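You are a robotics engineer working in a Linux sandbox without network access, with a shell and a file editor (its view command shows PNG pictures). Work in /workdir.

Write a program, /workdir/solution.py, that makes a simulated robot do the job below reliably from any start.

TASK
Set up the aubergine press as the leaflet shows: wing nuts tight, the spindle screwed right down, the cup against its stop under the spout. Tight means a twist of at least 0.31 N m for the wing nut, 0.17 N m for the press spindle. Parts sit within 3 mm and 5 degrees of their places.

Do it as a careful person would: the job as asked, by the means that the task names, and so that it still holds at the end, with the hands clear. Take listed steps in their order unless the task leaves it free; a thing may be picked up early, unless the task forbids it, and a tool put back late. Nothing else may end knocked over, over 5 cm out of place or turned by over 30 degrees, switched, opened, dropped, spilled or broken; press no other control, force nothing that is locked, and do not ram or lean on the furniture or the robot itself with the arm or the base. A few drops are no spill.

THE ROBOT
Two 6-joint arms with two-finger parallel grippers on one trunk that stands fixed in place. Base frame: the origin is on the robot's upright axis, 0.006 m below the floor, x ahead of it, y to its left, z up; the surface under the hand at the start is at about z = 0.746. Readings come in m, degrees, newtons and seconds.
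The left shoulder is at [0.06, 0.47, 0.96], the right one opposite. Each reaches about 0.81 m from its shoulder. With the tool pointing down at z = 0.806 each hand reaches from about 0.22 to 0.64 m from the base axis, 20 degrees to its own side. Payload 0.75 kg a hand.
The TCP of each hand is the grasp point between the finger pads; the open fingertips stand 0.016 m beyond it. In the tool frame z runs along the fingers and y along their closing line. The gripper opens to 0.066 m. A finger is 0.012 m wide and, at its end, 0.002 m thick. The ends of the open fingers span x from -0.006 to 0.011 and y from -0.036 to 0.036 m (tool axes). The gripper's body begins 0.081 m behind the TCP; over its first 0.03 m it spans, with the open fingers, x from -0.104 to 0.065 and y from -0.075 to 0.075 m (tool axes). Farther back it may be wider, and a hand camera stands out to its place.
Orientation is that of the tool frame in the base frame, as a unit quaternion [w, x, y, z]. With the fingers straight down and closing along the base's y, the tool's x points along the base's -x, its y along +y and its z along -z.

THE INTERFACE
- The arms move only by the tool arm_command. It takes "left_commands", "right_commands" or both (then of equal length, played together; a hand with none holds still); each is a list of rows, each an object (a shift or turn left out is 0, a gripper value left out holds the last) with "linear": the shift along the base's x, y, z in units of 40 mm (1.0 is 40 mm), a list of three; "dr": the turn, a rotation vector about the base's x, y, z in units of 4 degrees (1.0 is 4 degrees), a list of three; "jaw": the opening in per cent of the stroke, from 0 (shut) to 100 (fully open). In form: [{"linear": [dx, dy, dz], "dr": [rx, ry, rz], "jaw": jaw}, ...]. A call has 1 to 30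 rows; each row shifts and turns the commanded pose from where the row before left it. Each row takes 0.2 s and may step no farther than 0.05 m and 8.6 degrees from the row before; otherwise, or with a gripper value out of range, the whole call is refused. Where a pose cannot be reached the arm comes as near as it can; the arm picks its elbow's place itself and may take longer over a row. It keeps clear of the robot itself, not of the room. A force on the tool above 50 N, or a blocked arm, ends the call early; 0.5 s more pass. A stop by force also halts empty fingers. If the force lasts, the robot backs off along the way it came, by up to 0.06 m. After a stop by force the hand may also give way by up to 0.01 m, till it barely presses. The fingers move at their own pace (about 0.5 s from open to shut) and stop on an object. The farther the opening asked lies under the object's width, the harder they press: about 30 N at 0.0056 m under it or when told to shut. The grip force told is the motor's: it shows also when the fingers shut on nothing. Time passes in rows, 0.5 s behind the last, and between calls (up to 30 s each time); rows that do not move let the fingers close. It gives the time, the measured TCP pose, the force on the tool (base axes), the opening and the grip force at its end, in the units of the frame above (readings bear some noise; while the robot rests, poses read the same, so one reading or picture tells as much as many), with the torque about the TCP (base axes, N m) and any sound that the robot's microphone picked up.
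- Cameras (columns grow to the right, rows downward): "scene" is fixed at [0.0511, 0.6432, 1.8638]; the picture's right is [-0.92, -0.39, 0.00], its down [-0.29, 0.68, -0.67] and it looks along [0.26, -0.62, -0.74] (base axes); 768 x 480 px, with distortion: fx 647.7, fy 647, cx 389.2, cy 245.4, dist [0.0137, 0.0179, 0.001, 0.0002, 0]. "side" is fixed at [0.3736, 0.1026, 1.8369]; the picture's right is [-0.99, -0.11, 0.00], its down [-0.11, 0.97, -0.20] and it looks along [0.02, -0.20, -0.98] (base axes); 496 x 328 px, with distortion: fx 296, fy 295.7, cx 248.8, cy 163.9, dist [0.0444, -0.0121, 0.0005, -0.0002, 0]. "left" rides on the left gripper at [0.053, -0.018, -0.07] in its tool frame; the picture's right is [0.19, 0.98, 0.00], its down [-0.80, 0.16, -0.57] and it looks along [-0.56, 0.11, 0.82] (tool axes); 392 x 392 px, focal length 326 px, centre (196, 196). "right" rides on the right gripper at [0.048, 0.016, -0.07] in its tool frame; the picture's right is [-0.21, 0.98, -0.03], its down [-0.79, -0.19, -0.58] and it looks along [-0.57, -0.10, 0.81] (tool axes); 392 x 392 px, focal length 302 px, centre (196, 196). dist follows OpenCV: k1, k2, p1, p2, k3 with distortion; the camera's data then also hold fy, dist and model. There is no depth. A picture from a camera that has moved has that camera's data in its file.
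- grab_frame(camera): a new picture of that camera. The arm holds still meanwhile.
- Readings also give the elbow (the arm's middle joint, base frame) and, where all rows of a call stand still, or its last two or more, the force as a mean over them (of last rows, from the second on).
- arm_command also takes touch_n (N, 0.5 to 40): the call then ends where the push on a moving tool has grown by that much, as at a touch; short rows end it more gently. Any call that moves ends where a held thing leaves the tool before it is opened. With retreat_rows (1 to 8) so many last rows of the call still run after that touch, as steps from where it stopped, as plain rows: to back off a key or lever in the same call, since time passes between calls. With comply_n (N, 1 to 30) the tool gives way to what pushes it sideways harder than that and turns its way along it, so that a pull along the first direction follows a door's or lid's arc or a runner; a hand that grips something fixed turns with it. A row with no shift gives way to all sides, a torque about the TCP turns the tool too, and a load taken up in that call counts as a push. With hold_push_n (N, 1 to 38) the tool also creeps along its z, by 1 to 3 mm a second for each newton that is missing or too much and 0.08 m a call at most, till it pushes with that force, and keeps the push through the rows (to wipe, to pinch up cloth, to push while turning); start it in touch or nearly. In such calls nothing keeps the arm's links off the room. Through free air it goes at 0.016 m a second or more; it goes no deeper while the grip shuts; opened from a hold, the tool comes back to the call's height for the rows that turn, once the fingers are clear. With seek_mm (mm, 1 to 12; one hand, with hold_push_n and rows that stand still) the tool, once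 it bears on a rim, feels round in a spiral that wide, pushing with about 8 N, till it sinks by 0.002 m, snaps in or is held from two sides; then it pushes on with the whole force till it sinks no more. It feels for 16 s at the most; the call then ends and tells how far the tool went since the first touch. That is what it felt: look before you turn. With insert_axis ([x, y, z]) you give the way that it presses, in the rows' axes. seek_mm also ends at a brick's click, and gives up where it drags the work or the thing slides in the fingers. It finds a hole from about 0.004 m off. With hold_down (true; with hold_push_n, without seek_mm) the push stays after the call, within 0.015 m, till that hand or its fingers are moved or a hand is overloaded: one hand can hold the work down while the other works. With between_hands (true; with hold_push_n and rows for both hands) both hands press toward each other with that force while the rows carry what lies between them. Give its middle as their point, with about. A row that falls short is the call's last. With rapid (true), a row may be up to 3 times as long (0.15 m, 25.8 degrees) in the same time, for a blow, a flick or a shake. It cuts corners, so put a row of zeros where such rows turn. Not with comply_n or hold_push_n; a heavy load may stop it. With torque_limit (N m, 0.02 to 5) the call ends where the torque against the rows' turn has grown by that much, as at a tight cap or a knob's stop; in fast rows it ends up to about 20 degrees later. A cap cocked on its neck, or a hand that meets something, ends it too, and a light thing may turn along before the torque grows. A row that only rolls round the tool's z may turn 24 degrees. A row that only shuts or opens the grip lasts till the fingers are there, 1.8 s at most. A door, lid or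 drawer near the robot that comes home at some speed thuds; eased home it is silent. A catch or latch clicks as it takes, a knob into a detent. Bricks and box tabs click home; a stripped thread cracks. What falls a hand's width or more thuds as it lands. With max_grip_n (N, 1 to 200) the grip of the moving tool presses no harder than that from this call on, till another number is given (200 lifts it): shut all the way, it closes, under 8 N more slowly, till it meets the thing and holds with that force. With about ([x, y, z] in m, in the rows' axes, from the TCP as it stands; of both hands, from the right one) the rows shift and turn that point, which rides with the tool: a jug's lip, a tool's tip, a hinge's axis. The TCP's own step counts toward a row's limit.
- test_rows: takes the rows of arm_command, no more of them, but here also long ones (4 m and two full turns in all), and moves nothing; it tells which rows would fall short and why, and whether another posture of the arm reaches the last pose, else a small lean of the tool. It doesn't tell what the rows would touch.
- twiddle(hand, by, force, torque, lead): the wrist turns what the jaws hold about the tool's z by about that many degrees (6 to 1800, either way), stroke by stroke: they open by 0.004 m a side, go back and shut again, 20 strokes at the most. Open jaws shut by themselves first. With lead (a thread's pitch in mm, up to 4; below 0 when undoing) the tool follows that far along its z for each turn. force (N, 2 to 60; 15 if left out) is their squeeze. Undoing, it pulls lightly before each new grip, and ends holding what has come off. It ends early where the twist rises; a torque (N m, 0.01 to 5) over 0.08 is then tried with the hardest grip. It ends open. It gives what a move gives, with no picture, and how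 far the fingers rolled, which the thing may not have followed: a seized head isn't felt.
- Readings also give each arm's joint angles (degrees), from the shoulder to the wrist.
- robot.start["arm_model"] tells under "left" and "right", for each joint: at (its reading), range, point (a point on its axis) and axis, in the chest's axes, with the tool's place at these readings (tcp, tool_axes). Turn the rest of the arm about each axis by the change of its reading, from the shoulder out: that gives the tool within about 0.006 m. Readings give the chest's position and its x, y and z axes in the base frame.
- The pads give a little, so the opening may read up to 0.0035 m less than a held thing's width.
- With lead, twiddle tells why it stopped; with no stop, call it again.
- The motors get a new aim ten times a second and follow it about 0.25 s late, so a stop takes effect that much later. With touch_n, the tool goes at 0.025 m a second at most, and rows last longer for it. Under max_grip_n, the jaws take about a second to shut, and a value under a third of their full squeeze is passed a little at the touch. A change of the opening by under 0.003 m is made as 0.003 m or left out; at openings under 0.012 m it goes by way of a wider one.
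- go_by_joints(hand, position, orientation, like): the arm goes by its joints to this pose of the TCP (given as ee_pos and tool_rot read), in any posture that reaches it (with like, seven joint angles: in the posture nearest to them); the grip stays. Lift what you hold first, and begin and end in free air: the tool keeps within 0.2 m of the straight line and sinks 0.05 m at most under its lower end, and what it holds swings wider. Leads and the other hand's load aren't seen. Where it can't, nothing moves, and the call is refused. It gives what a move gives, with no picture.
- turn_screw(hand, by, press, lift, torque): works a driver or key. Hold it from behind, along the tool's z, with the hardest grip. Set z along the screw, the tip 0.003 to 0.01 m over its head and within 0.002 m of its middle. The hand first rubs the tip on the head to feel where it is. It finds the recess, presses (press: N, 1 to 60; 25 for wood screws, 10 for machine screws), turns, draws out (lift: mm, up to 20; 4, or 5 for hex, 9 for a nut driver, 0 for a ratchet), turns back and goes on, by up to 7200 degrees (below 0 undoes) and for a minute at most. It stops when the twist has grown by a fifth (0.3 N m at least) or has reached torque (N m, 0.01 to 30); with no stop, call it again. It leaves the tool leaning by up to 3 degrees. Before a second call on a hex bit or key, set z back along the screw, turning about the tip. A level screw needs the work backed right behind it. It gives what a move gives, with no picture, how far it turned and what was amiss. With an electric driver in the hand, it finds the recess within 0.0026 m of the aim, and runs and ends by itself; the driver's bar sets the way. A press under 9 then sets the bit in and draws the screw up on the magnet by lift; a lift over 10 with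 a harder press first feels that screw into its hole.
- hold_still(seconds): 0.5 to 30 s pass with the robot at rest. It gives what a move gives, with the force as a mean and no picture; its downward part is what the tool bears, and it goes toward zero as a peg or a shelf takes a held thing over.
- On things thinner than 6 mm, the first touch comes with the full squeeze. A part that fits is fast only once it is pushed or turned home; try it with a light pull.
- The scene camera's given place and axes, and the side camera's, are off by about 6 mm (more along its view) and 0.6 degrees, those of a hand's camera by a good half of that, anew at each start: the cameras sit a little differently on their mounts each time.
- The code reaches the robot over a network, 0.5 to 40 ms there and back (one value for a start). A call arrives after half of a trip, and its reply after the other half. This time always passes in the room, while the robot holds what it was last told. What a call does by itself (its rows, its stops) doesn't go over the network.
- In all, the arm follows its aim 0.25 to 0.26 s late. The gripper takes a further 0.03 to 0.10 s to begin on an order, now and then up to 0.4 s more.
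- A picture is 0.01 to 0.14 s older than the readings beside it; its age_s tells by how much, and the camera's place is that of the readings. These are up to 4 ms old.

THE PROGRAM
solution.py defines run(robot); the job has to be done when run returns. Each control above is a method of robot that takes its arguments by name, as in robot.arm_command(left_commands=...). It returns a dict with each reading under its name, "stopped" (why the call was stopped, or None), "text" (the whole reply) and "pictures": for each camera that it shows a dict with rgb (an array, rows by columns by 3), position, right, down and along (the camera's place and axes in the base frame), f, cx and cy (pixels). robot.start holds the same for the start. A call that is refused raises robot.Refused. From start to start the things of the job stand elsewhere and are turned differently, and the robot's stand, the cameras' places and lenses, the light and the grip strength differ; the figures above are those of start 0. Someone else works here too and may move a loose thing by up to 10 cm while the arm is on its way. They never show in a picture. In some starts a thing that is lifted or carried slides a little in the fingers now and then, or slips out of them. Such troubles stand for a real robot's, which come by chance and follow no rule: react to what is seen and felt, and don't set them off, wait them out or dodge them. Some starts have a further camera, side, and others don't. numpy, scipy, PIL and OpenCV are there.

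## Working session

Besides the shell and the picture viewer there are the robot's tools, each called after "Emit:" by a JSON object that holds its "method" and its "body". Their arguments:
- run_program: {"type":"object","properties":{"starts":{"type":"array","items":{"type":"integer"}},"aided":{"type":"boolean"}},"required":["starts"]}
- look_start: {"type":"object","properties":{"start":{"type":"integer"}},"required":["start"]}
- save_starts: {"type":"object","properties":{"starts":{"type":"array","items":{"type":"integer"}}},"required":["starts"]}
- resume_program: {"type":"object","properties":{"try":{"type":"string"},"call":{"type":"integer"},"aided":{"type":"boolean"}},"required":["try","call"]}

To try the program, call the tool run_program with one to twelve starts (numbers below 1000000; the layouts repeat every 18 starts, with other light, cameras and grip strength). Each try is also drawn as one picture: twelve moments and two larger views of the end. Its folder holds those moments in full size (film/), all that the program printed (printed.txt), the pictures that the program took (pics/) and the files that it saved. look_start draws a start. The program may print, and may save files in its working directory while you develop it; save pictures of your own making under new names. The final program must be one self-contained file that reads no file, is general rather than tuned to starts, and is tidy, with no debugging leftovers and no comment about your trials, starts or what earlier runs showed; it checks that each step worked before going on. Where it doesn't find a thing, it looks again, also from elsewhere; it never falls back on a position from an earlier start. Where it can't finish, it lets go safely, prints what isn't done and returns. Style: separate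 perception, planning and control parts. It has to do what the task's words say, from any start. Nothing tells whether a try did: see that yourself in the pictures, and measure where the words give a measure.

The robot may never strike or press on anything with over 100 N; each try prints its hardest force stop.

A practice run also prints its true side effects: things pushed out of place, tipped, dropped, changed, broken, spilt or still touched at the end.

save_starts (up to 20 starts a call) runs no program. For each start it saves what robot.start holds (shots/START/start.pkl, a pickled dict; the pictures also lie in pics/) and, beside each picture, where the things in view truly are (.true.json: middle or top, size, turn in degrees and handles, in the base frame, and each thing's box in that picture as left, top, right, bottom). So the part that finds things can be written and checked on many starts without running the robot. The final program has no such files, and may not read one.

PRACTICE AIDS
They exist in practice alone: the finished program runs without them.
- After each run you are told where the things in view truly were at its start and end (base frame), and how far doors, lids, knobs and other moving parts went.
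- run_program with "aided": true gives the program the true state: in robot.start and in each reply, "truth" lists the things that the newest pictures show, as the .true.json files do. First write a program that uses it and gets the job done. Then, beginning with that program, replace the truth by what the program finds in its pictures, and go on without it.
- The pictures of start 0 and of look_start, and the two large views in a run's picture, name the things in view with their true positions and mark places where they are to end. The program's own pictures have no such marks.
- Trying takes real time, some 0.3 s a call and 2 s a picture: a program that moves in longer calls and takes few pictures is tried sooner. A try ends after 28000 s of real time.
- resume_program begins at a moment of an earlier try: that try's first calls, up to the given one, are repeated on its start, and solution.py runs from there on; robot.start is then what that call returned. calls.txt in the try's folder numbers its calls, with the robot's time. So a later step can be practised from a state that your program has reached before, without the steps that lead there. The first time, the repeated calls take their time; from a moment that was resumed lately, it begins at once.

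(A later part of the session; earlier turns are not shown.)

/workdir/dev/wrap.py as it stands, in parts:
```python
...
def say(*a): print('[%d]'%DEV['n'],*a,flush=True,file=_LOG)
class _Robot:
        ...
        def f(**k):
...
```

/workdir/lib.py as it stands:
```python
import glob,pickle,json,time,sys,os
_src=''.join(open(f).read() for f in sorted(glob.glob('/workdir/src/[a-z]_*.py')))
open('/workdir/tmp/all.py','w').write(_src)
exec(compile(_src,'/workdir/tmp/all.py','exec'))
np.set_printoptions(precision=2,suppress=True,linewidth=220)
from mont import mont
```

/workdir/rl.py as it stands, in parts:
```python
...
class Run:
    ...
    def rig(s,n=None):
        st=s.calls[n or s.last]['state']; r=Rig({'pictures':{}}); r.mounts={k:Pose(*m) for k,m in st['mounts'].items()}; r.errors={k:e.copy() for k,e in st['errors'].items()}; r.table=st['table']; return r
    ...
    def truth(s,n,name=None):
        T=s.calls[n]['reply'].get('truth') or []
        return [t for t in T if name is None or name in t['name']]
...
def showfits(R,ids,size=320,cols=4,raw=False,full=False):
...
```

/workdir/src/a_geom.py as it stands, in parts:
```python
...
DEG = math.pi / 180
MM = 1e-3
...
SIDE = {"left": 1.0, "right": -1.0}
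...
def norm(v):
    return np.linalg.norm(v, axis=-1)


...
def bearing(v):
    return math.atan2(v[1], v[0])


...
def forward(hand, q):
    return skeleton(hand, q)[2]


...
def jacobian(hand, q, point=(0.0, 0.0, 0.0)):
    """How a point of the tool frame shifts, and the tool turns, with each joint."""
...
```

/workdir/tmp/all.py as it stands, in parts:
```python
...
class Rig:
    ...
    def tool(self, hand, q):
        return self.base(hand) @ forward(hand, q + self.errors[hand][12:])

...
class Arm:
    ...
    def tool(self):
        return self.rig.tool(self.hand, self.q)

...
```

```bash
cd /workdir && cat > lg.sh <<'E'
#!/bin/bash
# lg.sh RUN FROMPATTERN [TOPATTERN]
sed -n "/$2/,/${3:-real time}/p" runs/$1/say.txt | grep "^\[" | sed 's/experiment>work>assemble>//; s/; the commanded pose is now the measured one//; s/(the readings are from after the stop)//; s/stopped in //; s/  */ /g'
E
chmod +x lg.sh; ./lg.sh 014_start6 "== first nut" | grep -v "fit#\|opening\| step " | cut -c1-170 | head -90
```

```text
[406] ===== first nut clock 788
[406] deal [2.51 2.37]
[406] LEG first nut left 0.49 lean 34 cant 0 ((0, 0, 8.5), 0)
[421] load 0.9 [0.457, 0.289, 0.778] yaw -136.0 tilt 0 z [0.766, 0.79]
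[450] left 0.7 [0.563, 0.073, 0.947] yaw 159.0 tilt 12 z [0.931, 0.963]
[452] engage -50 risen 10.8 [0.556, 0.262, 0.748] yaw -59.0 tilt 0 z [0.737, 0.76] ; [0.561, 0.068, 0.956] yaw 109.0 tilt 12 z [0.939, 0.972] 0.016
[454] MISHAP the left arm has no free route
[477] CHECK first nut [ 6.11 -20.05 -8.3 ] tilt 0.4 [0.563, 0.058, 0.937] yaw 109.0 tilt 0 z [0.925, 0.949]
[477] LEG first nut left 1.56 lean 40 cant 0 ((0, 0, 8.5), 0)
[492] load 0.0 [0.563, 0.059, 0.966] yaw 110.0 tilt 0 z [0.954, 0.977]
[510] left 0.5 [0.557, 0.078, 0.946] yaw 131.0 tilt 0 z [0.934, 0.958]
[513] engage -50 risen 0.4 [0.556, 0.262, 0.748] yaw -59.0 tilt 0 z [0.737, 0.76] ; [0.557, 0.078, 0.946] yaw 97.0 tilt 0 z [0.934, 0.957] 0.016
[524] CHECK first nut [0.11 0.15 0.88] tilt 0.5 [0.557, 0.078, 0.946] yaw 97.0 tilt 0 z [0.934, 0.957]
[524] STANCE left 5.71 [ 36. -86.47 9.53]
[544] stroke -93 [0.28] [555.14 76.29 935.03] -83 [0.557, 0.078, 0.946] yaw 4.0 tilt 0 z [0.934, 0.957]
[550] stroke -89 [0.31] [554.36 76.43 934.94] -175 [0.557, 0.078, 0.945] yaw -82.0 tilt 0 z [0.934, 0.957]
[579] stroke -92 [-0.25 0.26 0.21 0.22 0.19 0.15 0.15 0.11 0. 0.06 0.1 0.16 0.14 0.19 0.23 0.25 0.25 0.27 0.23 0.31 0.31 0.35 0.31] [555.18 76.38 934.19] 99 [0.557, 0.078
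[608] stroke -93 [-0.11 0.23 0.18 0.18 0.13 0.03 0.11 0.09 0. 0.05 0.07 0.09 0.14 0.16 0.22 0.23 0.18 0.21 0.26 0.22 0.28 0.29] [554.79 76.07 934.04] 7 [0.557, 0.078, 0.9
[621] stroke -21 [0.27] [555.19 76.79 933.78] -66 [0.557, 0.078, 0.945] yaw 93.0 tilt 0 z [0.933, 0.956]
[630] stroke -88 [0.26] [555.05 76.4 933.64] -87 [0.557, 0.078, 0.944] yaw 5.0 tilt 0 z [0.933, 0.956]
[638] stroke -91 [0.33] [554.41 76.49 933.18] -174 [0.557, 0.078, 0.944] yaw -85.0 tilt 0 z [0.932, 0.956]
[666] stroke -92 [-0.16 0.25 0.23 0.2 0.16 0.15 0.13 0.09 0.04 0.06 0.09 0.12 0.16 0.18 0.21 0.15 0.21 0.26 0.28 0.26 0.27 0.25] [555.14 76.26 933.01] 95 [0.557, 0.078, 0
[673] stroke -88 [0.3] [554.78 76.3 932.6 ] 3 [0.557, 0.078, 0.943] yaw 92.0 tilt 0 z [0.932, 0.955]
[680] stroke -87 [0.27] [554.9 76.3 932.15] -88 [0.557, 0.078, 0.943] yaw 5.0 tilt 0 z [0.931, 0.955]
[687] stroke -91 [0.26] [554.62 76.45 932.22] -174 [0.557, 0.078, 0.943] yaw -85.0 tilt 0 z [0.931, 0.954]
[693] stroke -90 [0.3] [555.22 76.32 931.62] 95 [0.557, 0.078, 0.942] yaw -175.0 tilt 0 z [0.931, 0.954]
[699] stroke -90 [0.24] [554.82 76.38 931.55] 5 [0.557, 0.078, 0.942] yaw 94.0 tilt 0 z [0.93, 0.954]
[705] stroke -90 [0.26] [554.77 76.39 931.01] -86 [0.557, 0.078, 0.942] yaw 4.0 tilt 0 z [0.93, 0.953]
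[714] stroke -90 [0.27] [554.52 76.38 930.88] -175 [0.557, 0.078, 0.941] yaw -85.0 tilt 0 z [0.93, 0.953]
[720] stroke -90 [0.34] [554.85 76.44 930.56] 96 [0.557, 0.078, 0.941] yaw -175.0 tilt 0 z [0.93, 0.953]
[747] stroke -93 [-0.17 0.26 0.23 0.25 0.2 0.19 0.16 -0.01 0.11 0.01 0.11 0.08 0.09 0.19 0.15 0.21 0.22 0.21 0.22 0.23 0.19 0.23 0.23] [554.56 76.05 930.29] 7 [0.557, 0.0
[754] stroke -90 [0.27] [554.63 76.21 929.75] -84 [0.557, 0.078, 0.94] yaw 5.0 tilt 0 z [0.929, 0.952]
[760] stroke -91 [0.28] [554.68 76.44 929.39] -174 [0.557, 0.078, 0.94] yaw -83.0 tilt 0 z [0.929, 0.952]
[767] stroke -92 [0.28] [555.15 76.32 929.07] 98 [0.557, 0.078, 0.94] yaw -175.0 tilt 0 z [0.928, 0.951]
[773] stroke -91 [-0.06] [555. 76.43 928.84] 6 [0.557, 0.078, 0.94] yaw 96.0 tilt 0 z [0.928, 0.951]
[779] stroke -90 [0.3] [554.8 76.47 928.5 ] -84 [0.557, 0.078, 0.939] yaw 7.0 tilt 0 z [0.928, 0.951]
[785] stroke -92 [0.28] [554.89 76.43 928. ] -172 [0.557, 0.078, 0.939] yaw -82.0 tilt 0 z [0.927, 0.95]
[792] stroke -93 [0.34] [555.23 76.37 928.06] 99 [0.557, 0.078, 0.939] yaw -175.0 tilt 0 z [0.927, 0.95]
[819] stroke -91 [-0.22 0.21 0.26 0.2 0.21 0.14 0.07 0.14 0.04 0.04 0.05 0.07 0.08 0.14 0.18 0.22 0.13 0.21 0.22 0.2 0.24 0.24 0.27] [554.94 76.31 927.72] 6 [0.557, 0.078
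[827] stroke -93 [0.3] [554.87 76.46 927.1 ] -80 [0.557, 0.078, 0.938] yaw 7.0 tilt 0 z [0.926, 0.949]
[833] stroke -92 [0.22] [554.86 76.43 927.08] -173 [0.557, 0.078, 0.938] yaw -82.0 tilt 0 z [0.926, 0.949]
[840] stroke -92 [0.31] [555.02 76.45 926.78] 99 [0.557, 0.078, 0.937] yaw -174.0 tilt 0 z [0.926, 0.949]
[869] stroke -93 [-0.28 0.25 0.22 0.19 0.23 0.13 0.14 0.16 0.1 -0.01 -0.07 0.11 0.08 0.13 0.11 0.11 0.18 0.11 0.2 0.2 0.15 0.18 0.24 0.23] [555.02 76.44 926.14] 8 [0.557,
[881] stroke -22 [0.33] [555.54 76.61 925.97] -64 [0.557, 0.078, 0.937] yaw 96.0 tilt 0 z [0.925, 0.949]
[896] STOPPED row 7 (left hand): the held thing left the tool tighten>screw_down>stroke>swing>travel>follow
[897] MISHAP the left arm was stopped: row 7 (left hand): the held thing left the tool
[910] CHECK first nut [ 0.22 0.09 -7.96] tilt 1.3 [0.557, 0.078, 0.937] yaw 142.0 tilt 0 z [0.926, 0.949]
[910] STANCE left 5.91 [ 36. -86.43 9.57]
[926] stroke -47 [0.31] [555.28 76.51 926.14] -38 [0.557, 0.078, 0.937] yaw 97.0 tilt 0 z [0.925, 0.949]
[947] stroke -68 [ 0.33 0.4 0.51 0.47 0.35 0.03 -0.04 0.06 0.03 0.06 0.08 0.15 0.18 0.17 0.2 0.33] [554.97 76.3 925.86] -86 [0.557, 0.078, 0.937] yaw 95.0 tilt 0 z [0.925
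[951] TIGHT first nut [-0.55 -0.24 -8.73] [0.557, 0.078, 0.937] yaw 95.0 tilt 0 z [0.925, 0.949]
[951] ===== second nut clock 1886
[951] LEG second nut left 0.04 relay lean 15 cant 0 ((0, 0, 8.5), 0)
[963] load 0.0 [0.555, 0.263, 0.777] yaw -59.0 tilt 0 z [0.765, 0.789]
[978] left 0.3 [0.292, -0.06, 0.748] yaw -60.0 tilt 0 z [0.737, 0.76]
[983] LEG second nut right 0.35 lean 28 cant 0 ((0, 0, 8.5), 0)
[1000] load 1.2 [0.292, -0.062, 0.775] yaw -60.0 tilt 0 z [0.763, 0.787]
[1032] left 0.1 [0.558, -0.104, 0.946] yaw -118.0 tilt 0 z [0.934, 0.958]
[1035] engage -65 risen 0.2 [0.558, -0.104, 0.946] yaw -180.0 tilt 0 z [0.934, 0.957] ; [0.557, 0.078, 0.937] yaw 95.0 tilt 0 z [0.925, 0.949] 0.016
[1046] CHECK second nut [0.25 0.54 0.31] tilt 1.0 [0.558, -0.104, 0.946] yaw -179.0 tilt 0 z [0.934, 0.957]
[1046] STANCE right 5.58 [ 30. -11.77 84.23]
[1060] stroke -11 [0.19] [ 555.48 -106.21 934.48] 1 [0.558, -0.104, 0.946] yaw 170.0 tilt 0 z [0.934, 0.957]
[1069] stroke -88 [0.22] [ 555.76 -107.19 934.41] -12 [0.558, -0.104, 0.945] yaw 82.0 tilt 0 z [0.934, 0.957]
[1076] stroke -93 [0.2] [ 555.4 -108.44 934.51] -97 [0.558, -0.104, 0.945] yaw -10.0 tilt 0 z [0.934, 0.957]
[1082] stroke -90 [0.24] [ 554.72 -108.56 934.28] 172 [0.558, -0.105, 0.945] yaw -100.0 tilt 0 z [0.933, 0.956]
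[1088] stroke -92 [0.19] [ 555. -108.24 934.13] 81 [0.558, -0.105, 0.944] yaw 169.0 tilt 0 z [0.933, 0.956]
[1095] stroke -88 [0.22] [ 555.44 -108.48 933.35] -12 [0.558, -0.104, 0.944] yaw 81.0 tilt 0 z [0.933, 0.956]
[1102] stroke -92 [-0.06] [ 555.12 -108.69 933.36] -98 [0.558, -0.104, 0.944] yaw -9.0 tilt 0 z [0.932, 0.955]
[1109] stroke -92 [0.21] [ 554.55 -108.63 933.08] 173 [0.558, -0.105, 0.944] yaw -101.0 tilt 0 z [0.932, 0.955]
[1116] stroke -91 [0.23] [ 554.83 -108.39 932.81] 80 [0.558, -0.105, 0.943] yaw 168.0 tilt 0 z [0.932, 0.955]
[1123] stroke -88 [0.24] [ 555.28 -108.28 932.28] -13 [0.558, -0.104, 0.943] yaw 80.0 tilt 0 z [0.931, 0.954]
[1131] stroke -90 [0.2] [ 555.18 -108.77 932.07] -100 [0.558, -0.104, 0.943] yaw -10.0 tilt 0 z [0.931, 0.954]
[1138] stroke -92 [0.22] [ 554.79 -108.85 931.95] 172 [0.558, -0.104, 0.942] yaw -102.0 tilt 0 z [0.931, 0.954]
[1144] stroke -91 [0.19] [ 554.91 -108.37 931.47] 79 [0.558, -0.104, 0.942] yaw 168.0 tilt 0 z [0.93, 0.953]
[1150] stroke -89 [0.19] [ 555.14 -108.66 931.03] -13 [0.558, -0.104, 0.942] yaw 80.0 tilt 0 z [0.93, 0.953]
[1157] stroke -91 [0.18] [ 555.03 -108.83 930.71] -99 [0.558, -0.104, 0.941] yaw -10.0 tilt 0 z [0.93, 0.953]
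[1165] stroke -92 [0.21] [ 554.68 -108.7 930.59] 172 [0.558, -0.104, 0.941] yaw -101.0 tilt 0 z [0.929, 0.953]
[1171] stroke -90 [0.24] [ 554.68 -108.44 930.38] 80 [0.558, -0.104, 0.941] yaw 170.0 tilt 0 z [0.929, 0.952]
[1177] stroke -90 [0.22] [ 555.22 -108.23 929.84] -12 [0.558, -0.104, 0.94] yaw 80.0 tilt 0 z [0.929, 0.952]
[1184] stroke -91 [0.16] [ 555.16 -108.55 929.48] -99 [0.558, -0.104, 0.94] yaw -10.0 tilt 0 z [0.928, 0.952]
[1192] stroke -92 [0.22] [ 554.55 -109. 929.33] 173 [0.558, -0.104, 0.94] yaw -102.0 tilt 0 z [0.928, 0.951]
[1200] stroke -90 [0.27] [ 554.68 -108.71 929.35] 80 [0.558, -0.104, 0.939] yaw 169.0 tilt 0 z [0.928, 0.951]
[1207] stroke -88 [0.24] [ 555.09 -108.86 928.78] -12 [0.558, -0.104, 0.939] yaw 80.0 tilt 0 z [0.928, 0.951]
[1213] stroke -90 [0.21] [ 555.03 -108.78 928.34] -99 [0.558, -0.104, 0.939] yaw -4.0 tilt 0 z [0.927, 0.95]
[1220] stroke -94 [0.21] [ 555.04 -108.5 927.91] 177 [0.558, -0.104, 0.938] yaw -97.0 tilt 0 z [0.927, 0.95]
[1226] stroke -94 [0.2] [ 555.29 -108.61 927.59] 84 [0.558, -0.104, 0.938] yaw 171.0 tilt 0 z [0.927, 0.95]
[1232] stroke -91 [0.16] [ 555.2 -108.31 927.32] -11 [0.558, -0.104, 0.938] yaw 80.0 tilt 0 z [0.926, 0.949]
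[1239] stroke -92 [0.18] [ 555.14 -108.45 926.81] -98 [0.558, -0.104, 0.937] yaw -11.0 tilt 0 z [0.926, 0.949]
[1246] STOPPED row 23 (right hand): the torque grew by the amount asked tighten>screw_down>stroke>swing>travel>follow
[1248] stroke -95 [-0.02 0.24] [ 554.94 -108.45 926.48] 171 [0.558, -0.104, 0.937] yaw -105.0 tilt 0 z [0.926, 0.949]
```

```bash
cd /workdir && cat > tmp/tq.py <<'E'
from rl import *
import sys
np.set_printoptions(precision=2,suppress=True,linewidth=220)
def rows(R,a=0,b=10**9):
    for n in sorted(R.calls):
        c=R.calls[n]; r=c['reply']
        if not a<=n<=b or c['name']=='grab_frame' or 'screw_down' not in c['where'] or 'reach' in c['where']: continue
        h=[h for h in SIDE if h+'_commands' in c['args'] or c['args'].get('hand')==h][0]
        q=R.q(n,h); tool=R.rig().tool(h,q); w=np.array([*r[h+'_force'],*r[h+'_ft_torque']]); J=jacobian(h,q)
        T=[t for t in R.truth(n) if 'nut' in t['name'] or 'spindle' in t['name']]
        t=min(T,key=lambda t:norm(np.array(t['centre'])-tool.p)) if T else None
        yield dict(n=n,h=h,where=c['where'].split('screw_down>')[1],head=bearing(tool.r[:,1])/DEG-90,tau=J.T@w,w=w,t=t,op=r[h+'_opening']/MM,q=q,lean=180-tool.tilt/DEG,roll=-forward(h,q).r[:,2]@w[3:],stop=r['stopped'],J=J,tool=tool)
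if __name__=='__main__':
    R=Run(sys.argv[1])
    for x in rows(R,int(sys.argv[2]),int(sys.argv[3])):
        if 'nudge' in x['where']: continue
        print(x['n'],x['where'][:10],'hd %.0f'%x['head'],'yaw',x['t'] and x['t']['yaw'],'Tz %.2f roll %.2f'%(x['w'][5],x['roll']),x['tau'][3:5],'op %.1f'%x['op'],(x['stop'] or '')[25:45])
E
python3 tmp/tq.py 014_start6 833 950
```

```text
833 stroke>swi hd -85 yaw -82.0 Tz 0.22 roll 0.04 [0.09 0.3 ] op 17.2 
834 relax hd -84 yaw -81.0 Tz -0.31 roll -0.01 [ 0.44 -1.69] op 17.2 
835 jaws hd -84 yaw -81.0 Tz -0.24 roll -0.05 [ 0.39 -3.53] op 66.0 
836 swing_back hd 5 yaw -81.0 Tz -0.13 roll 0.01 [0.39 4.37] op 66.0 
839 grasp>jaws hd 8 yaw -81.0 Tz -0.26 roll 0.02 [0.09 4.3 ] op 44.9 
840 stroke>swi hd -85 yaw -174.0 Tz 0.31 roll 0.09 [0.17 4.32] op 44.9 
841 relax hd -83 yaw -172.0 Tz -0.28 roll 0.11 [ 0.97 -4.95] op 44.9 
842 jaws hd -83 yaw -172.0 Tz -0.18 roll 0.06 [ 0.48 -3.26] op 65.8 
843 swing_back hd 6 yaw -172.0 Tz -0.20 roll 0.03 [0.3  4.62] op 65.8 
846 grasp>jaws hd 8 yaw -173.0 Tz -0.28 roll -0.01 [-0.01  3.92] op 17.2 
847 stroke>swi hd 3 yaw -177.0 Tz 0.25 roll -0.03 [-0.51 -4.86] op 17.2 
848 stroke>swi hd -2 yaw 178.0 Tz 0.22 roll 0.03 [-0.25 -4.3 ] op 17.2 
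849 stroke>swi hd -7 yaw 173.0 Tz 0.19 roll -0.04 [-0.45 -4.38] op 17.2 
850 stroke>swi hd -11 yaw 169.0 Tz 0.23 roll -0.03 [-0.45 -4.17] op 17.2 
851 stroke>swi hd -16 yaw 164.0 Tz 0.13 roll 0.03 [-0.2  -2.47] op 17.2 
852 stroke>swi hd -21 yaw 160.0 Tz 0.14 roll 0.05 [-0.42 -4.77] op 17.2 
853 stroke>swi hd -25 yaw 156.0 Tz 0.16 roll 0.06 [-0.21 -3.52] op 17.2 
854 stroke>swi hd -30 yaw 151.0 Tz 0.10 roll -0.00 [-0.05 -3.37] op 17.2 
855 stroke>swi hd -34 yaw 148.0 Tz -0.01 roll 0.03 [ 0.01 -1.42] op 17.2 
856 stroke>swi hd -38 yaw 144.0 Tz -0.07 roll -0.05 [0.05 0.32] op 17.2 
857 stroke>swi hd -42 yaw 139.0 Tz 0.11 roll 0.09 [0.18 0.4 ] op 17.2 
858 stroke>swi hd -46 yaw 136.0 Tz 0.08 roll 0.07 [0.08 1.86] op 17.2 
859 stroke>swi hd -50 yaw 132.0 Tz 0.13 roll 0.04 [0.06 2.28] op 17.2 
860 stroke>swi hd -54 yaw 129.0 Tz 0.11 roll 0.06 [0.07 2.22] op 17.2 
861 stroke>swi hd -57 yaw 125.0 Tz 0.11 roll 0.04 [0.14 2.26] op 17.2 
862 stroke>swi hd -61 yaw 122.0 Tz 0.18 roll 0.11 [0.12 2.68] op 17.2 
863 stroke>swi hd -64 yaw 119.0 Tz 0.11 roll 0.08 [0.18 1.78] op 17.2 
864 stroke>swi hd -68 yaw 116.0 Tz 0.20 roll 0.05 [0.05 2.83] op 17.2 
865 stroke>swi hd -71 yaw 116.0 Tz 0.20 roll 0.07 [0.08 3.11] op 17.0 
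866 stroke>swi hd -75 yaw 117.0 Tz 0.15 roll 0.00 [-0.    3.67] op 16.7 
867 stroke>swi hd -79 yaw 119.0 Tz 0.18 roll 0.08 [0.11 3.69] op 16.2 
868 stroke>swi hd -82 yaw 118.0 Tz 0.24 roll 0.12 [0.24 3.78] op 16.2 
869 stroke>swi hd -85 yaw 115.0 Tz 0.23 roll 0.14 [0.16 4.23] op 16.2 
870 relax hd -84 yaw 116.0 Tz -0.24 roll 0.12 [ 0.7  -3.18] op 16.2 
871 jaws hd -84 yaw 116.0 Tz -0.13 roll 0.00 [ 0.12 -4.14] op 66.0 
872 swing_back hd 5 yaw 116.0 Tz -0.22 roll -0.00 [0.37 4.62] op 66.0 
874 swing_back hd -64 yaw 116.0 Tz -0.13 roll 0.01 [0.22 0.86] op 66.0 
880 grasp>jaws hd -63 yaw 116.0 Tz 0.02 roll -0.02 [0.07 0.82] op 17.2 
881 stroke>swi hd -85 yaw 96.0 Tz 0.33 roll 0.13 [-0.29  4.47] op 17.2 
882 relax hd -85 yaw 96.0 Tz -0.40 roll -0.06 [ 0.51 -3.93] op 17.2 
883 jaws hd -85 yaw 96.0 Tz -0.12 roll -0.02 [-0.02 -3.48] op 66.0 
884 swing_back hd 2 yaw 96.0 Tz -0.18 roll 0.03 [0.25 4.47] op 66.0 
891 grasp>jaws hd 4 yaw 96.0 Tz -0.23 roll 0.00 [0.15 2.35] op 44.7 
892 stroke>swi hd -0 yaw 92.0 Tz 0.42 roll 0.16 [-0.21 -4.63] op 44.7 
893 stroke>swi hd -5 yaw 89.0 Tz 0.48 roll 0.22 [-0.19 -4.65] op 44.9 
894 stroke>swi hd -9 yaw 89.0 Tz 0.46 roll 0.31 [-0.02 -4.2 ] op 44.7 
895 stroke>swi hd -13 yaw 89.0 Tz -0.09 roll 0.16 [ 0.08 -1.93] op 44.5 
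896 stroke>swi hd -18 yaw 142.0 Tz -0.04 roll 0.05 [0.07 1.12] op 16.0 nd): the held thing 
897 stroke>swi hd -18 yaw 142.0 Tz 0.11 roll -0.07 [ 0.06 -0.28] op 16.0 
922 swing_back hd -38 yaw 142.0 Tz -0.02 roll 0.03 [0.01 3.33] op 66.0 
925 grasp>jaws hd -39 yaw 142.0 Tz 0.02 roll -0.11 [ 0.02 -2.89] op 17.2 
926 stroke>swi hd -85 yaw 97.0 Tz 0.31 roll 0.11 [-0.07  4.49] op 17.2 
927 relax hd -85 yaw 97.0 Tz -0.06 roll -0.09 [ 0.24 -0.13] op 17.2 
928 jaws hd -85 yaw 97.0 Tz -0.29 roll -0.02 [ 0.46 -2.95] op 66.0 
929 swing_back hd 5 yaw 97.0 Tz -0.23 roll 0.00 [0.52 4.58] op 66.0 
932 grasp>jaws hd 4 yaw 97.0 Tz 0.33 roll 0.07 [-0.36 -5.19] op 44.7 
933 stroke>swi hd -0 yaw 92.0 Tz 0.40 roll 0.14 [-0.14 -4.54] op 44.7 
934 stroke>swi hd -4 yaw 89.0 Tz 0.51 roll 0.24 [-0.25 -4.29] op 44.7 
935 stroke>swi hd -9 yaw 89.0 Tz 0.47 roll 0.23 [-0.1  -3.83] op 44.7 
936 stroke>swi hd -13 yaw 88.0 Tz 0.35 roll 0.17 [-0.03 -3.66] op 44.5 
937 stroke>swi hd -17 yaw 88.0 Tz 0.03 roll 0.01 [ 0.02 -3.18] op 43.9 
938 stroke>swi hd -22 yaw 89.0 Tz -0.04 roll -0.05 [-0.02 -3.7 ] op 42.3 
939 stroke>swi hd -27 yaw 132.0 Tz 0.06 roll -0.02 [-0.09 -1.84] op 16.2 
940 stroke>swi hd -32 yaw 127.0 Tz 0.03 roll -0.08 [-0.05 -2.61] op 16.2 
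941 stroke>swi hd -37 yaw 122.0 Tz 0.06 roll -0.07 [-0.01  0.91] op 16.2 
942 stroke>swi hd -41 yaw 118.0 Tz 0.08 roll -0.03 [0.02 1.84] op 16.2 
943 stroke>swi hd -46 yaw 113.0 Tz 0.15 roll -0.05 [-0.01  2.92] op 16.0 
944 stroke>swi hd -51 yaw 108.0 Tz 0.18 roll -0.07 [-0.19  2.62] op 16.0 
945 stroke>swi hd -55 yaw 103.0 Tz 0.17 roll -0.08 [-0.19  2.5 ] op 16.0 
946 stroke>swi hd -60 yaw 98.0 Tz 0.20 roll -0.10 [-0.24  3.06] op 16.0 
947 stroke>swi hd -64 yaw 95.0 Tz 0.33 roll 0.05 [-0.24  2.85] op 16.2 
948 relax hd -64 yaw 95.0 Tz -0.26 roll -0.01 [ 0.49 -3.08] op 16.0 
949 jaws hd -64 yaw 95.0 Tz -0.22 roll -0.04 [ 0.41 -2.28] op 66.0 
950 withdraw>s hd -63 yaw 95.0 Tz 0.15 roll 0.01 [-0.6   0.55] op 66.0 
```

```bash
cd /workdir && cat > tmp/t.py <<'E'
from tmp.tq import *
for d in (0,6,8,9,10,11,17):
    R=Run('014_start%d'%d); X=[x for x in rows(R) if x['op']>60]
    for h in SIDE:
        Y=[x for x in X if x['h']==h]
        if len(Y)<10: continue
        A=np.array([np.cross(forward(h,x['q']).r[:,2],x['w'][:3]) for x in Y]); T=np.array([x['w'][3:] for x in Y])
        k=(A*T).sum()/(A*A).sum(); e=T-k*A
        print(d,h,len(Y),'k %.4f'%k,'raw',T.std(0),'res',e.mean(0),e.std(0),'roll %.3f %.3f'%(np.mean([x['roll'] for x in Y]),np.std([x['roll'] for x in Y])),'max|T| %.2f |F| %.0f'%(np.percentile(norm(T),95),np.percentile([norm(x['w'][:3]) for x in Y],95)))
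E
python3 tmp/t.py; for s in 0 6 8 9 10 11 17; do echo == $s; ./lg.sh 014_start$s "== first nut" | grep "STANCE\|STOPPED\|TIGHT\|MISHAP\|SOUND\|engage\|REFUSED" | cut -c1-110 | sed 's/(left hand)//; s/(right hand)//; s/ \[0.*//' ; done
```

```text
0 right 72 k -0.0142 raw [0.13 0.23 0.16] res [-0.01 -0.05 -0.06] [0.13 0.15 0.1 ] roll -0.002 0.036 max|T| 0.43 |F| 24
6 left 111 k -0.0162 raw [0.21 0.22 0.15] res [-0.01  0.07  0.  ] [0.11 0.13 0.09] roll 0.013 0.038 max|T| 0.45 |F| 26
6 right 221 k -0.0137 raw [0.13 0.19 0.14] res [-0.02 -0.03 -0.02] [0.09 0.13 0.1 ] roll 0.012 0.041 max|T| 0.36 |F| 26
8 left 107 k -0.0174 raw [0.19 0.19 0.22] res [0.   0.01 0.02] [0.11 0.12 0.13] roll -0.005 0.034 max|T| 0.45 |F| 28
8 right 86 k -0.0113 raw [0.09 0.19 0.07] res [-0.02 -0.06 -0.03] [0.1  0.14 0.06] roll -0.007 0.025 max|T| 0.33 |F| 24
9 right 240 k -0.0132 raw [0.15 0.22 0.14] res [-0.    0.01  0.01] [0.12 0.15 0.08] roll -0.001 0.038 max|T| 0.40 |F| 29
10 left 76 k -0.0151 raw [0.21 0.18 0.17] res [-0.06  0.01 -0.03] [0.09 0.12 0.09] roll 0.011 0.030 max|T| 0.46 |F| 30
10 right 74 k -0.0132 raw [0.08 0.23 0.15] res [-0.04  0.02 -0.03] [0.1  0.14 0.08] roll 0.013 0.042 max|T| 0.40 |F| 27
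11 left 75 k -0.0165 raw [0.17 0.17 0.19] res [-0.04  0.03 -0.03] [0.1  0.11 0.11] roll 0.008 0.042 max|T| 0.40 |F| 27
11 right 120 k -0.0153 raw [0.17 0.24 0.15] res [-0.02 -0.03  0.03] [0.14 0.16 0.12] roll 0.005 0.038 max|T| 0.43 |F| 25
17 left 84 k -0.0143 raw [0.21 0.17 0.17] res [ 0.    0.07 -0.02] [0.12 0.11 0.11] roll 0.007 0.032 max|T| 0.41 |F| 28
== 0
[385] engage -60 risen 0.3
[396] STANCE right 5.69 [36. -9.84 86.16]
[585] TIGHT first nut [-0.38 -1.46 -8.49]
[599] STOPPED row 9 : the held thing left the tool bring>take>lift>slide>travel>follow
[600] MISHAP the left arm was stopped: row 9 : the held thing left the tool
[706] STOPPED row 8 : the held thing left the tool bring>insert>engage>slide>travel>follow
[707] MISHAP the right arm was stopped: row 8 : the held thing left the tool
[776] MISHAP the second nut is not to be found
[840] MISHAP the second nut is not to be found
== 6
[452] engage -50 risen 10.8
[454] MISHAP the left arm has no free route
[513] engage -50 risen 0.4
[524] STANCE left 5.71 [ 36. -86.47 9.53]
[896] STOPPED row 7 : the held thing left the tool tighten>screw_down>stroke>swing>travel>follow
[897] MISHAP the left arm was stopped: row 7 : the held thing left the tool
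[910] STANCE left 5.91 [ 36. -86.43 9.57]
[951] TIGHT first nut [-0.55 -0.24 -8.73]
[1035] engage -65 risen 0.2
[1046] STANCE right 5.58 [ 30. -11.77 84.23]
[1246] STOPPED row 23 : the torque grew by the amount asked tighten>screw_down>stroke>swing>travel
[1262] STOPPED row 20 : the torque grew by the amount asked tighten>screw_down>stroke>swing>travel
[1269] TIGHT second nut [-0.68 -1.34 -7.82]
[1306] engage -35 risen 0.1
[1317] STANCE right 7.00 [57. -5.51 90.49]
[1335] STOPPED row 4 : the torque grew by the amount asked tighten>screw_down>stroke>swing>travel>
[1353] TIGHT spindle [-0.65 -1.24 -9.24]
[1353] MISHAP the spindle binds before it is down
[1361] STANCE right 7.02 [57. -5.53 90.47]
[1525] STOPPED row 9 : the torque grew by the amount asked tighten>screw_down>stroke>swing>travel>
[1583] TIGHT spindle [ -2. -0.59 -15.3 ]
[1583] MISHAP the spindle binds before it is down
[1592] STANCE right 7.09 [57. -5.45 90.55]
[1805] TIGHT spindle [ -1.46 -1.91 -20.06]
== 8
[393] engage -50 risen 0.3
[404] STANCE left 6.60 [ 48. -90.34 5.66]
[449] TIGHT first nut
[449] MISHAP the first nut binds before it is down
[457] STANCE left 6.61 [ 48. -90.32 5.68]
[686] TIGHT first nut [-0.57 0.11 -2.61]
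[686] MISHAP the first nut binds before it is down
[694] STANCE left 6.61 [ 48. -90.32 5.68]
[752] TIGHT first nut [-0.79 -0.09 -3.2 ]
[752] MISHAP the first nut binds before it is down
[760] STANCE left 6.64 [ 48. -90.31 5.69]
[839] TIGHT first nut [-0.18 -0.18 -4.97]
[912] engage -75 risen 0.0
[923] STANCE right 5.19 [ 18. -15.01 80.99]
[1136] MISHAP the second nut is not between the fingers
[1212] MISHAP the second nut is not to be found
[1284] MISHAP the second nut is not to be found
[1357] MISHAP the second nut is not to be found
== 9
[537] engage -45 risen 0.3
[548] STANCE right 6.26 [48. -6.93 89.07]
[878] MISHAP the right arm was stopped: out of reach
[886] STANCE right 6.45 [48. -6.9 89.1]
[960] STOPPED row 4 : the held thing left the tool tighten>screw_down>stroke>swing>travel>follow
[961] MISHAP the right arm was stopped: row 4 : the held thing left the tool
[969] STANCE right 6.57 [48. -6.92 89.08]
[984] STOPPED row 5 : the torque grew by the amount asked tighten>screw_down>stroke>swing>travel>f
[1005] TIGHT first nut [ 0.96 -0.87 -9.1 ]
[1101] engage -90 risen 0.2
[1112] STANCE right 5.00 [ 12. -45.55 50.45]
[1207] STOPPED row 17 : the torque grew by the amount asked tighten>screw_down>stroke>swing>travel
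[1232] STOPPED row 18 : the torque grew by the amount asked tighten>screw_down>stroke>swing>travel
[1303] STOPPED row 13 : the torque grew by the amount asked tighten>screw_down>stroke>swing>travel
[1489] TIGHT second nut [-0.65 1.49 -7.36]
[1533] engage -60 risen 0.1
[1544] STANCE right 4.93 [ 45. -27.18 98.82]
[1597] TIGHT spindle [ -0.05 -1.42 -10.9 ]
[1597] MISHAP the spindle binds before it is down
[1605] STANCE right 4.92 [ 45. -27.12 98.88]
[1650] TIGHT spindle [ -0.33 -1.47 -10.87]
[1650] MISHAP the spindle binds before it is down
[1658] STANCE right 4.93 [ 45. -27.15 98.85]
[1702] TIGHT spindle [ -0.42 -1.67 -12.33]
[1702] MISHAP the spindle binds before it is down
[1710] STANCE right 4.92 [ 45. -27.16 98.84]
[1758] TIGHT spindle [ -0.8 -1.5 -12.79]
[1758] MISHAP the spindle binds before it is down
== 10
[423] engage -50 risen 0.4
[434] STANCE left 5.99 [ 42. -84.6 11.4]
[695] TIGHT first nut [-1.33 -0.68 -7.16]
[770] engage -45 risen 0.2
[781] STANCE right 5.91 [ 42. -11.88 84.12]
[1007] STOPPED row 27 : the held thing left the tool tighten>screw_down>stroke>swing>travel>follow
[1012] MISHAP the second nut is not between the fingers
[1089] MISHAP the second nut is not to be found
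[1164] MISHAP the second nut is not to be found
[1238] MISHAP the second nut is not to be found
== 11
[461] engage -55 risen 0.3
[472] STANCE left 6.36 [ 48. -88.8 7.2]
[524] STOPPED row 30 : the torque grew by the amount asked tighten>screw_down>stroke>swing>travel>f
[645] STOPPED row 12 : the torque grew by the amount asked tighten>screw_down>stroke>swing>travel>f
[760] TIGHT first nut [ 0.54 -1.01 -6.41]
[837] engage -60 risen 0.5
[848] STANCE right 5.58 [ 30. -14.37 81.63]
[1014] STOPPED row 4 : the torque grew by the amount asked tighten>screw_down>stroke>swing>travel>
[1076] STOPPED row 9 : the torque grew by the amount asked tighten>screw_down>stroke>swing>travel>
[1135] TIGHT second nut [ 0.15 0.85 -7.27]
[1176] engage -50 risen 0.1
[1188] STANCE right 6.72 [54. -8.2 87.8]
[1224] TIGHT spindle [ 0.3 -0.01 -11.18]
[1224] MISHAP the spindle binds before it is down
[1232] STANCE right 6.84 [57. -8.23 87.77]
[1245] STOPPED row 8 : the torque grew by the amount asked tighten>screw_down>stroke>swing>travel>
[1260] TIGHT spindle [-1.94 0.39 -9.57]
[1260] MISHAP the spindle binds before it is down
[1268] STANCE right 6.73 [54. -8.15 87.85]
[1305] TIGHT spindle [ -1.42 -0.71 -10.3 ]
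[1305] MISHAP the spindle binds before it is down
[1313] STANCE right 6.74 [54. -8.14 87.86]
[1347] TIGHT spindle [ -0.11 -0.09 -11.6 ]
[1347] MISHAP the spindle binds before it is down
== 17
[423] engage -50 risen 0.3
[434] STANCE left 5.95 [ 42. -85.91 10.09]
[741] MISHAP the first nut is not between the fingers
[749] STANCE left 6.20 [ 42. -85.89 10.11]
[769] MISHAP the first nut is not between the fingers
[777] STANCE left 6.19 [ 42. -85.9 10.1]
[794] MISHAP the first nut is not between the fingers
[802] STANCE left 6.20 [ 42. -85.91 10.09]
[821] MISHAP the first nut is not between the fingers
```

```bash
cd /workdir && ./lg.sh 014_start6 "== spindle" | grep -v "fit#\|opening\| step " | sed -E 's/\[-?0\.[0-9]+ (-?[01]\.[0-9]* ){5,}/[.. /; s/\[5[0-9.]+ -?[0-9.]+ /[/; s/\[0\.5[0-9, .-]+\] yaw/yaw/; s/tilt 0 //' | cut -c1-150; cat runs/014_start5/printed.txt | tail -5; tail -3 runs/014_start5/say.txt
```

```text
[1269] ===== spindle clock 2553
[1269] LEG spindle right 0.72 lean 53 cant 0 ((0, 0, 87), 0)
[1282] load 0.4 [0.64, -0.373, 0.837] yaw 39.0 tilt 1 z [0.789, 0.886]
[1304] left -8.5 yaw 13.0 z [0.92, 1.017]
[1306] engage -35 risen 0.1 yaw -22.0 z [0.92, 1.016] 0.0541
[1317] CHECK spindle [-0.35 -0.52 -8.68] tilt 0.2 yaw -22.0 z [0.92, 1.016]
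[1317] STANCE right 7.00 [90.49]
[1335] STOPPED row 4 (right hand): the torque grew by the amount asked tighten>screw_down>stroke>swing>travel>follow
[1349] stroke -65 [.. 0.29] [920.33] 8 yaw -87.0 z [0.92, 1.016]
[1353] TIGHT spindle [-0.65 -1.24 -9.24] yaw -87.0 z [0.92, 1.016]
[1353] MISHAP the spindle binds before it is down
[1361] CHECK spindle [-0.58 -0.93 -9.44] tilt 0.9 yaw -87.0 z [0.92, 1.016]
[1361] STANCE right 7.02 [90.47]
[1375] stroke -66 [0.34] [919.76] -58 yaw -153.0 z [0.919, 1.016]
[1393] stroke -63 [.. 0.24] [919.4 ] -124 yaw 143.0 z [0.919, 1.015]
[1399] stroke -58 [0.03] [919.48] 172 yaw 85.0 z [0.919, 1.015]
[1406] stroke -57 [0.25] [919.36] 111 yaw 27.0 z [0.918, 1.015]
[1412] stroke -59 [0.28] [919.06] 54 yaw -31.0 z [0.918, 1.015]
[1431] stroke -64 [.. 0.26] [918.45] -3 yaw -94.0 z [0.918, 1.014]
[1438] stroke -60 [0.26] [918.09] -64 yaw -154.0 z [0.918, 1.014]
[1444] stroke -61 [0.31] [917.87] -122 yaw 145.0 z [0.917, 1.014]
[1463] stroke -63 [ 0.24 0.2 0.07 0.03 0.13 0.16 0.21 0.24 0.29 0.26 0.29 0.25 0.22 -0.2 ] [917.7 ] 178 yaw 80.0 z [0.917, 1.013]
[1472] stroke -51 [0.24] [917.74] 104 yaw 30.0 z [0.917, 1.013]
[1478] stroke -59 [0.23] [917.48] 53 yaw -29.0 z [0.916, 1.013]
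[1487] stroke -62 [0.27] [916.87] -1 yaw -90.0 z [0.916, 1.013]
[1495] stroke -63 [0.21] [916.46] -61 yaw -153.0 z [0.916, 1.012]
[1501] stroke -61 [0.32] [916.09] -122 yaw 145.0 z [0.916, 1.012]
[1519] stroke -60 [.. 0.23] [916. ] 174 yaw 84.0 z [0.915, 1.012]
[1525] STOPPED row 9 (right hand): the torque grew by the amount asked tighten>screw_down>stroke>swing>travel>follow
[1537] stroke -62 [.. 0.23] [916.04] 114 yaw 21.0 z [0.915, 1.011]
[1544] stroke -59 [0.26] [915.25] 55 yaw -37.0 z [0.915, 1.011]
[1552] stroke -62 [0.22] [915.03] -4 yaw -99.0 z [0.914, 1.011]
[1559] stroke -59 [0.3] [914.41] -67 yaw -159.0 z [0.914, 1.011]
[1579] stroke -55 [ 0.12 0.17 0.09 0.05 0.13 0.21 0.27 0.31 -0.07 0.31 0.29 0.3 0.36] [914.3 ] -121 yaw 145.0 z [0.914, 1.01]
[1583] TIGHT spindle [ -2. -0.59 -15.3 ] yaw 145.0 z [0.914, 1.01]
[1583] MISHAP the spindle binds before it is down
[1592] CHECK spindle [ -0.41 -0.07 -15. ] tilt 0.4 yaw 145.0 z [0.914, 1.01]
[1592] STANCE right 7.09 [90.55]
[1604] stroke -61 [0.26] [914.15] 178 yaw 84.0 z [0.914, 1.01]
[1613] stroke -62 [0.29] [914.1 ] 118 yaw 21.0 z [0.913, 1.01]
[1635] stroke -57 [.. 0.29] [914.02] 51 yaw -36.0 z [0.913, 1.01]
[1656] stroke -62 [.. 0.24] [913.71] -2 yaw -100.0 z [0.913, 1.009]
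[1663] stroke -62 [0.27] [913.2 ] -61 yaw -162.0 z [0.912, 1.009]
[1669] stroke -61 [0.28] [912.77] -124 yaw 137.0 z [0.912, 1.009]
[1687] stroke -60 [.. 0.21] [912.35] 175 yaw 77.0 z [0.912, 1.008]
[1693] stroke -60 [0.26] [912.25] 113 yaw 17.0 z [0.912, 1.008]
[1701] stroke -59 [0.31] [912.17] 57 yaw -42.0 z [0.911, 1.008]
[1721] stroke -66 [.. ] [911.67] -2 yaw -110.0 z [0.911, 1.007]
[1727] stroke -57 [0.29] [911.38] -70 yaw -168.0 z [0.911, 1.007]
[1748] stroke -59 [.. 0.21] [911.05] -129 yaw 132.0 z [0.91, 1.007]
[1754] stroke -58 [0.26] [910.74] 174 yaw 73.0 z [0.91, 1.007]
[1764] stroke -54 [0.26] [910.73] 110 yaw 18.0 z [0.91, 1.006]
[1773] stroke -61 [0.23] [910.57] 59 yaw -44.0 z [0.91, 1.006]
[1783] stroke -57 [0.24] [910.06] -7 yaw -100.0 z [0.909, 1.006]
[1789] stroke -61 [0.74] [909.74] -63 yaw -147.0 z [0.909, 1.006]
[1801] stroke -27 [.. 0.95] [909.46] -121 yaw -147.0 z [0.909, 1.006]
[1805] TIGHT spindle [ -1.46 -1.91 -20.06] yaw -147.0 z [0.909, 1.006]
[1805] ===== cup clock 3740
[1805] LEG cup left 0.17 lean 30 cant 0 ((0, 0, 31), 0)
[1822] load 1.4 yaw -83.0 z [0.764, 0.805]
[1853] left -6.4 [0.431, -0.017, 0.774] yaw -162.0 z [0.753, 0.794]
[1855] centred [-0.25 0.56 -0.25] [0.453, -0.014, 0.776] yaw -163.0 tilt 3 z [0.754, 0.797]
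[1865] CHECK cup [-1.75 -0.31 0.17] tilt 0.2 [0.452, -0.014, 0.774] yaw -163.0 z [0.753, 0.794]
[1868] clock 3856
[1868] real time 5610 s, cpu 144 s
```

```bash
cd /workdir && python3 tmp/tq.py 014_start6 1780 1803;  python3 tmp/tq.py 014_start6 1245 1266
```

```text
1782 grasp>jaws hd 52 yaw -44.0 Tz 0.18 roll -0.09 [ 0.13 -0.19] op 55.1 
1783 stroke>swi hd -5 yaw -100.0 Tz 0.24 roll -0.01 [-0.19  5.35] op 55.1 
1784 relax hd -5 yaw -100.0 Tz 0.12 roll 0.05 [-0.12  4.1 ] op 55.1 
1785 jaws hd -4 yaw -100.0 Tz -0.29 roll 0.01 [-0.23 -3.02] op 66.0 
1786 swing_back hd 57 yaw -100.0 Tz -0.20 roll 0.04 [-0.15  2.11] op 66.0 
1788 grasp>jaws hd 57 yaw -100.0 Tz -0.19 roll 0.11 [-0.16  1.27] op 54.7 
1789 stroke>swi hd -4 yaw -147.0 Tz 0.74 roll 0.26 [-0.18  4.85] op 54.9 
1790 relax hd -4 yaw -147.0 Tz -0.49 roll -0.09 [-0.65 -3.97] op 54.9 
1791 jaws hd -4 yaw -147.0 Tz -0.23 roll 0.08 [-0.14 -4.47] op 66.0 
1792 swing_back hd 56 yaw -147.0 Tz -0.14 roll 0.08 [-0.25  2.16] op 66.0 
1795 grasp>jaws hd 58 yaw -147.0 Tz -0.27 roll -0.05 [0.01 0.05] op 55.3 
1796 stroke>swi hd 54 yaw -147.0 Tz 0.32 roll 0.04 [-0.   -0.64] op 54.6 
1797 stroke>swi hd 48 yaw -147.0 Tz 0.20 roll -0.18 [ 0.29 -2.4 ] op 52.9 
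1798 stroke>swi hd 44 yaw -147.0 Tz -0.19 roll -0.05 [ 0.01 -1.36] op 51.0 
1799 stroke>swi hd 39 yaw -146.0 Tz 0.05 roll -0.15 [0.08 0.35] op 49.3 
1800 stroke>swi hd 35 yaw -147.0 Tz 0.25 roll 0.01 [0.01 0.3 ] op 48.3 
1801 stroke>swi hd 31 yaw -147.0 Tz 0.95 roll 0.15 [0.06 1.32] op 48.3 
1802 relax hd 31 yaw -147.0 Tz -0.46 roll 0.06 [-0.17 -0.37] op 48.5 
1803 jaws hd 31 yaw -147.0 Tz -0.19 roll 0.05 [-0.02 -0.52] op 66.0 
1245 grasp>jaws hd 81 yaw -11.0 Tz -0.02 roll -0.03 [ 0.12 -4.35] op 44.5 
1246 stroke>swi hd -10 yaw -102.0 Tz -0.07 roll 0.03 [-0.31 -0.16] op 44.7 hand): the torque gr
1247 stroke>swi hd -9 yaw -102.0 Tz -0.16 roll 0.08 [-0.87 -5.27] op 44.7 
1248 stroke>swi hd -13 yaw -105.0 Tz 0.24 roll 0.03 [-0.27  3.74] op 44.9 
1249 relax hd -12 yaw -104.0 Tz -0.24 roll -0.05 [-0.63 -5.16] op 44.9 
1250 jaws hd -12 yaw -104.0 Tz 0.11 roll 0.00 [-0.22 -3.78] op 65.8 
1251 swing_back hd 76 yaw -104.0 Tz -0.13 roll -0.01 [-0.29  4.32] op 65.8 
1261 grasp>jaws hd 74 yaw -105.0 Tz 0.13 roll -0.06 [ 0.2  -2.99] op 17.2 
1262 stroke>swi hd -2 yaw -162.0 Tz -0.30 roll -0.17 [-0.5  -3.45] op 16.0 hand): the torque gr
1263 stroke>swi hd -2 yaw -162.0 Tz 0.22 roll -0.07 [ 0.28 -0.76] op 16.0 
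1264 stroke>swi hd -6 yaw -165.0 Tz 0.63 roll 0.28 [0.14 4.18] op 16.3 
1265 stroke>swi hd -10 yaw -168.0 Tz 0.79 roll 0.37 [0.22 1.86] op 16.7 
1266 relax hd -10 yaw -168.0 Tz 0.21 roll 0.09 [-0.41 -5.59] op 16.5 
```

```bash
cd /workdir && python3 - <<'E'
from rl import *
R=Run('014_start6'); ids=[i for i,f in enumerate(R.fits) if f['thing'][0]=='spindle' and f['n']>1268]
print([(i,R.fits[i]['n'],round(R.fits[i]['quality'],2),round(bearing(R.fits[i]['thing'][2][:,0])/DEG-R.truth(R.fits[i]['n'],'spindle')[0]['yaw'])%60) for i in ids[:14]])
showfits(R,[ids[1],ids[4],ids[7],ids[-1]],size=300,cols=4,raw=True)
E
```

```text
[(224, 1272, np.float64(0.72), 34), (225, 1275, np.float64(0.69), 29), (226, 1283, np.float64(0.65), 19), (228, 1293, np.float64(0.6), 38), (230, 1317, np.float64(0.77), 30), (231, 1320, np.float64(0.76), 27), (232, 1322, np.float64(0.71), 27), (233, 1332, np.float64(0.56), 30), (235, 1361, np.float64(0.77), 30), (236, 1364, np.float64(0.73), 31), (237, 1366, np.float64(0.73), 28), (238, 1373, np.float64(0.65), 29), (239, 1379, np.float64(0.59), 29), (240, 1397, np.float64(0.6), 29)]
```

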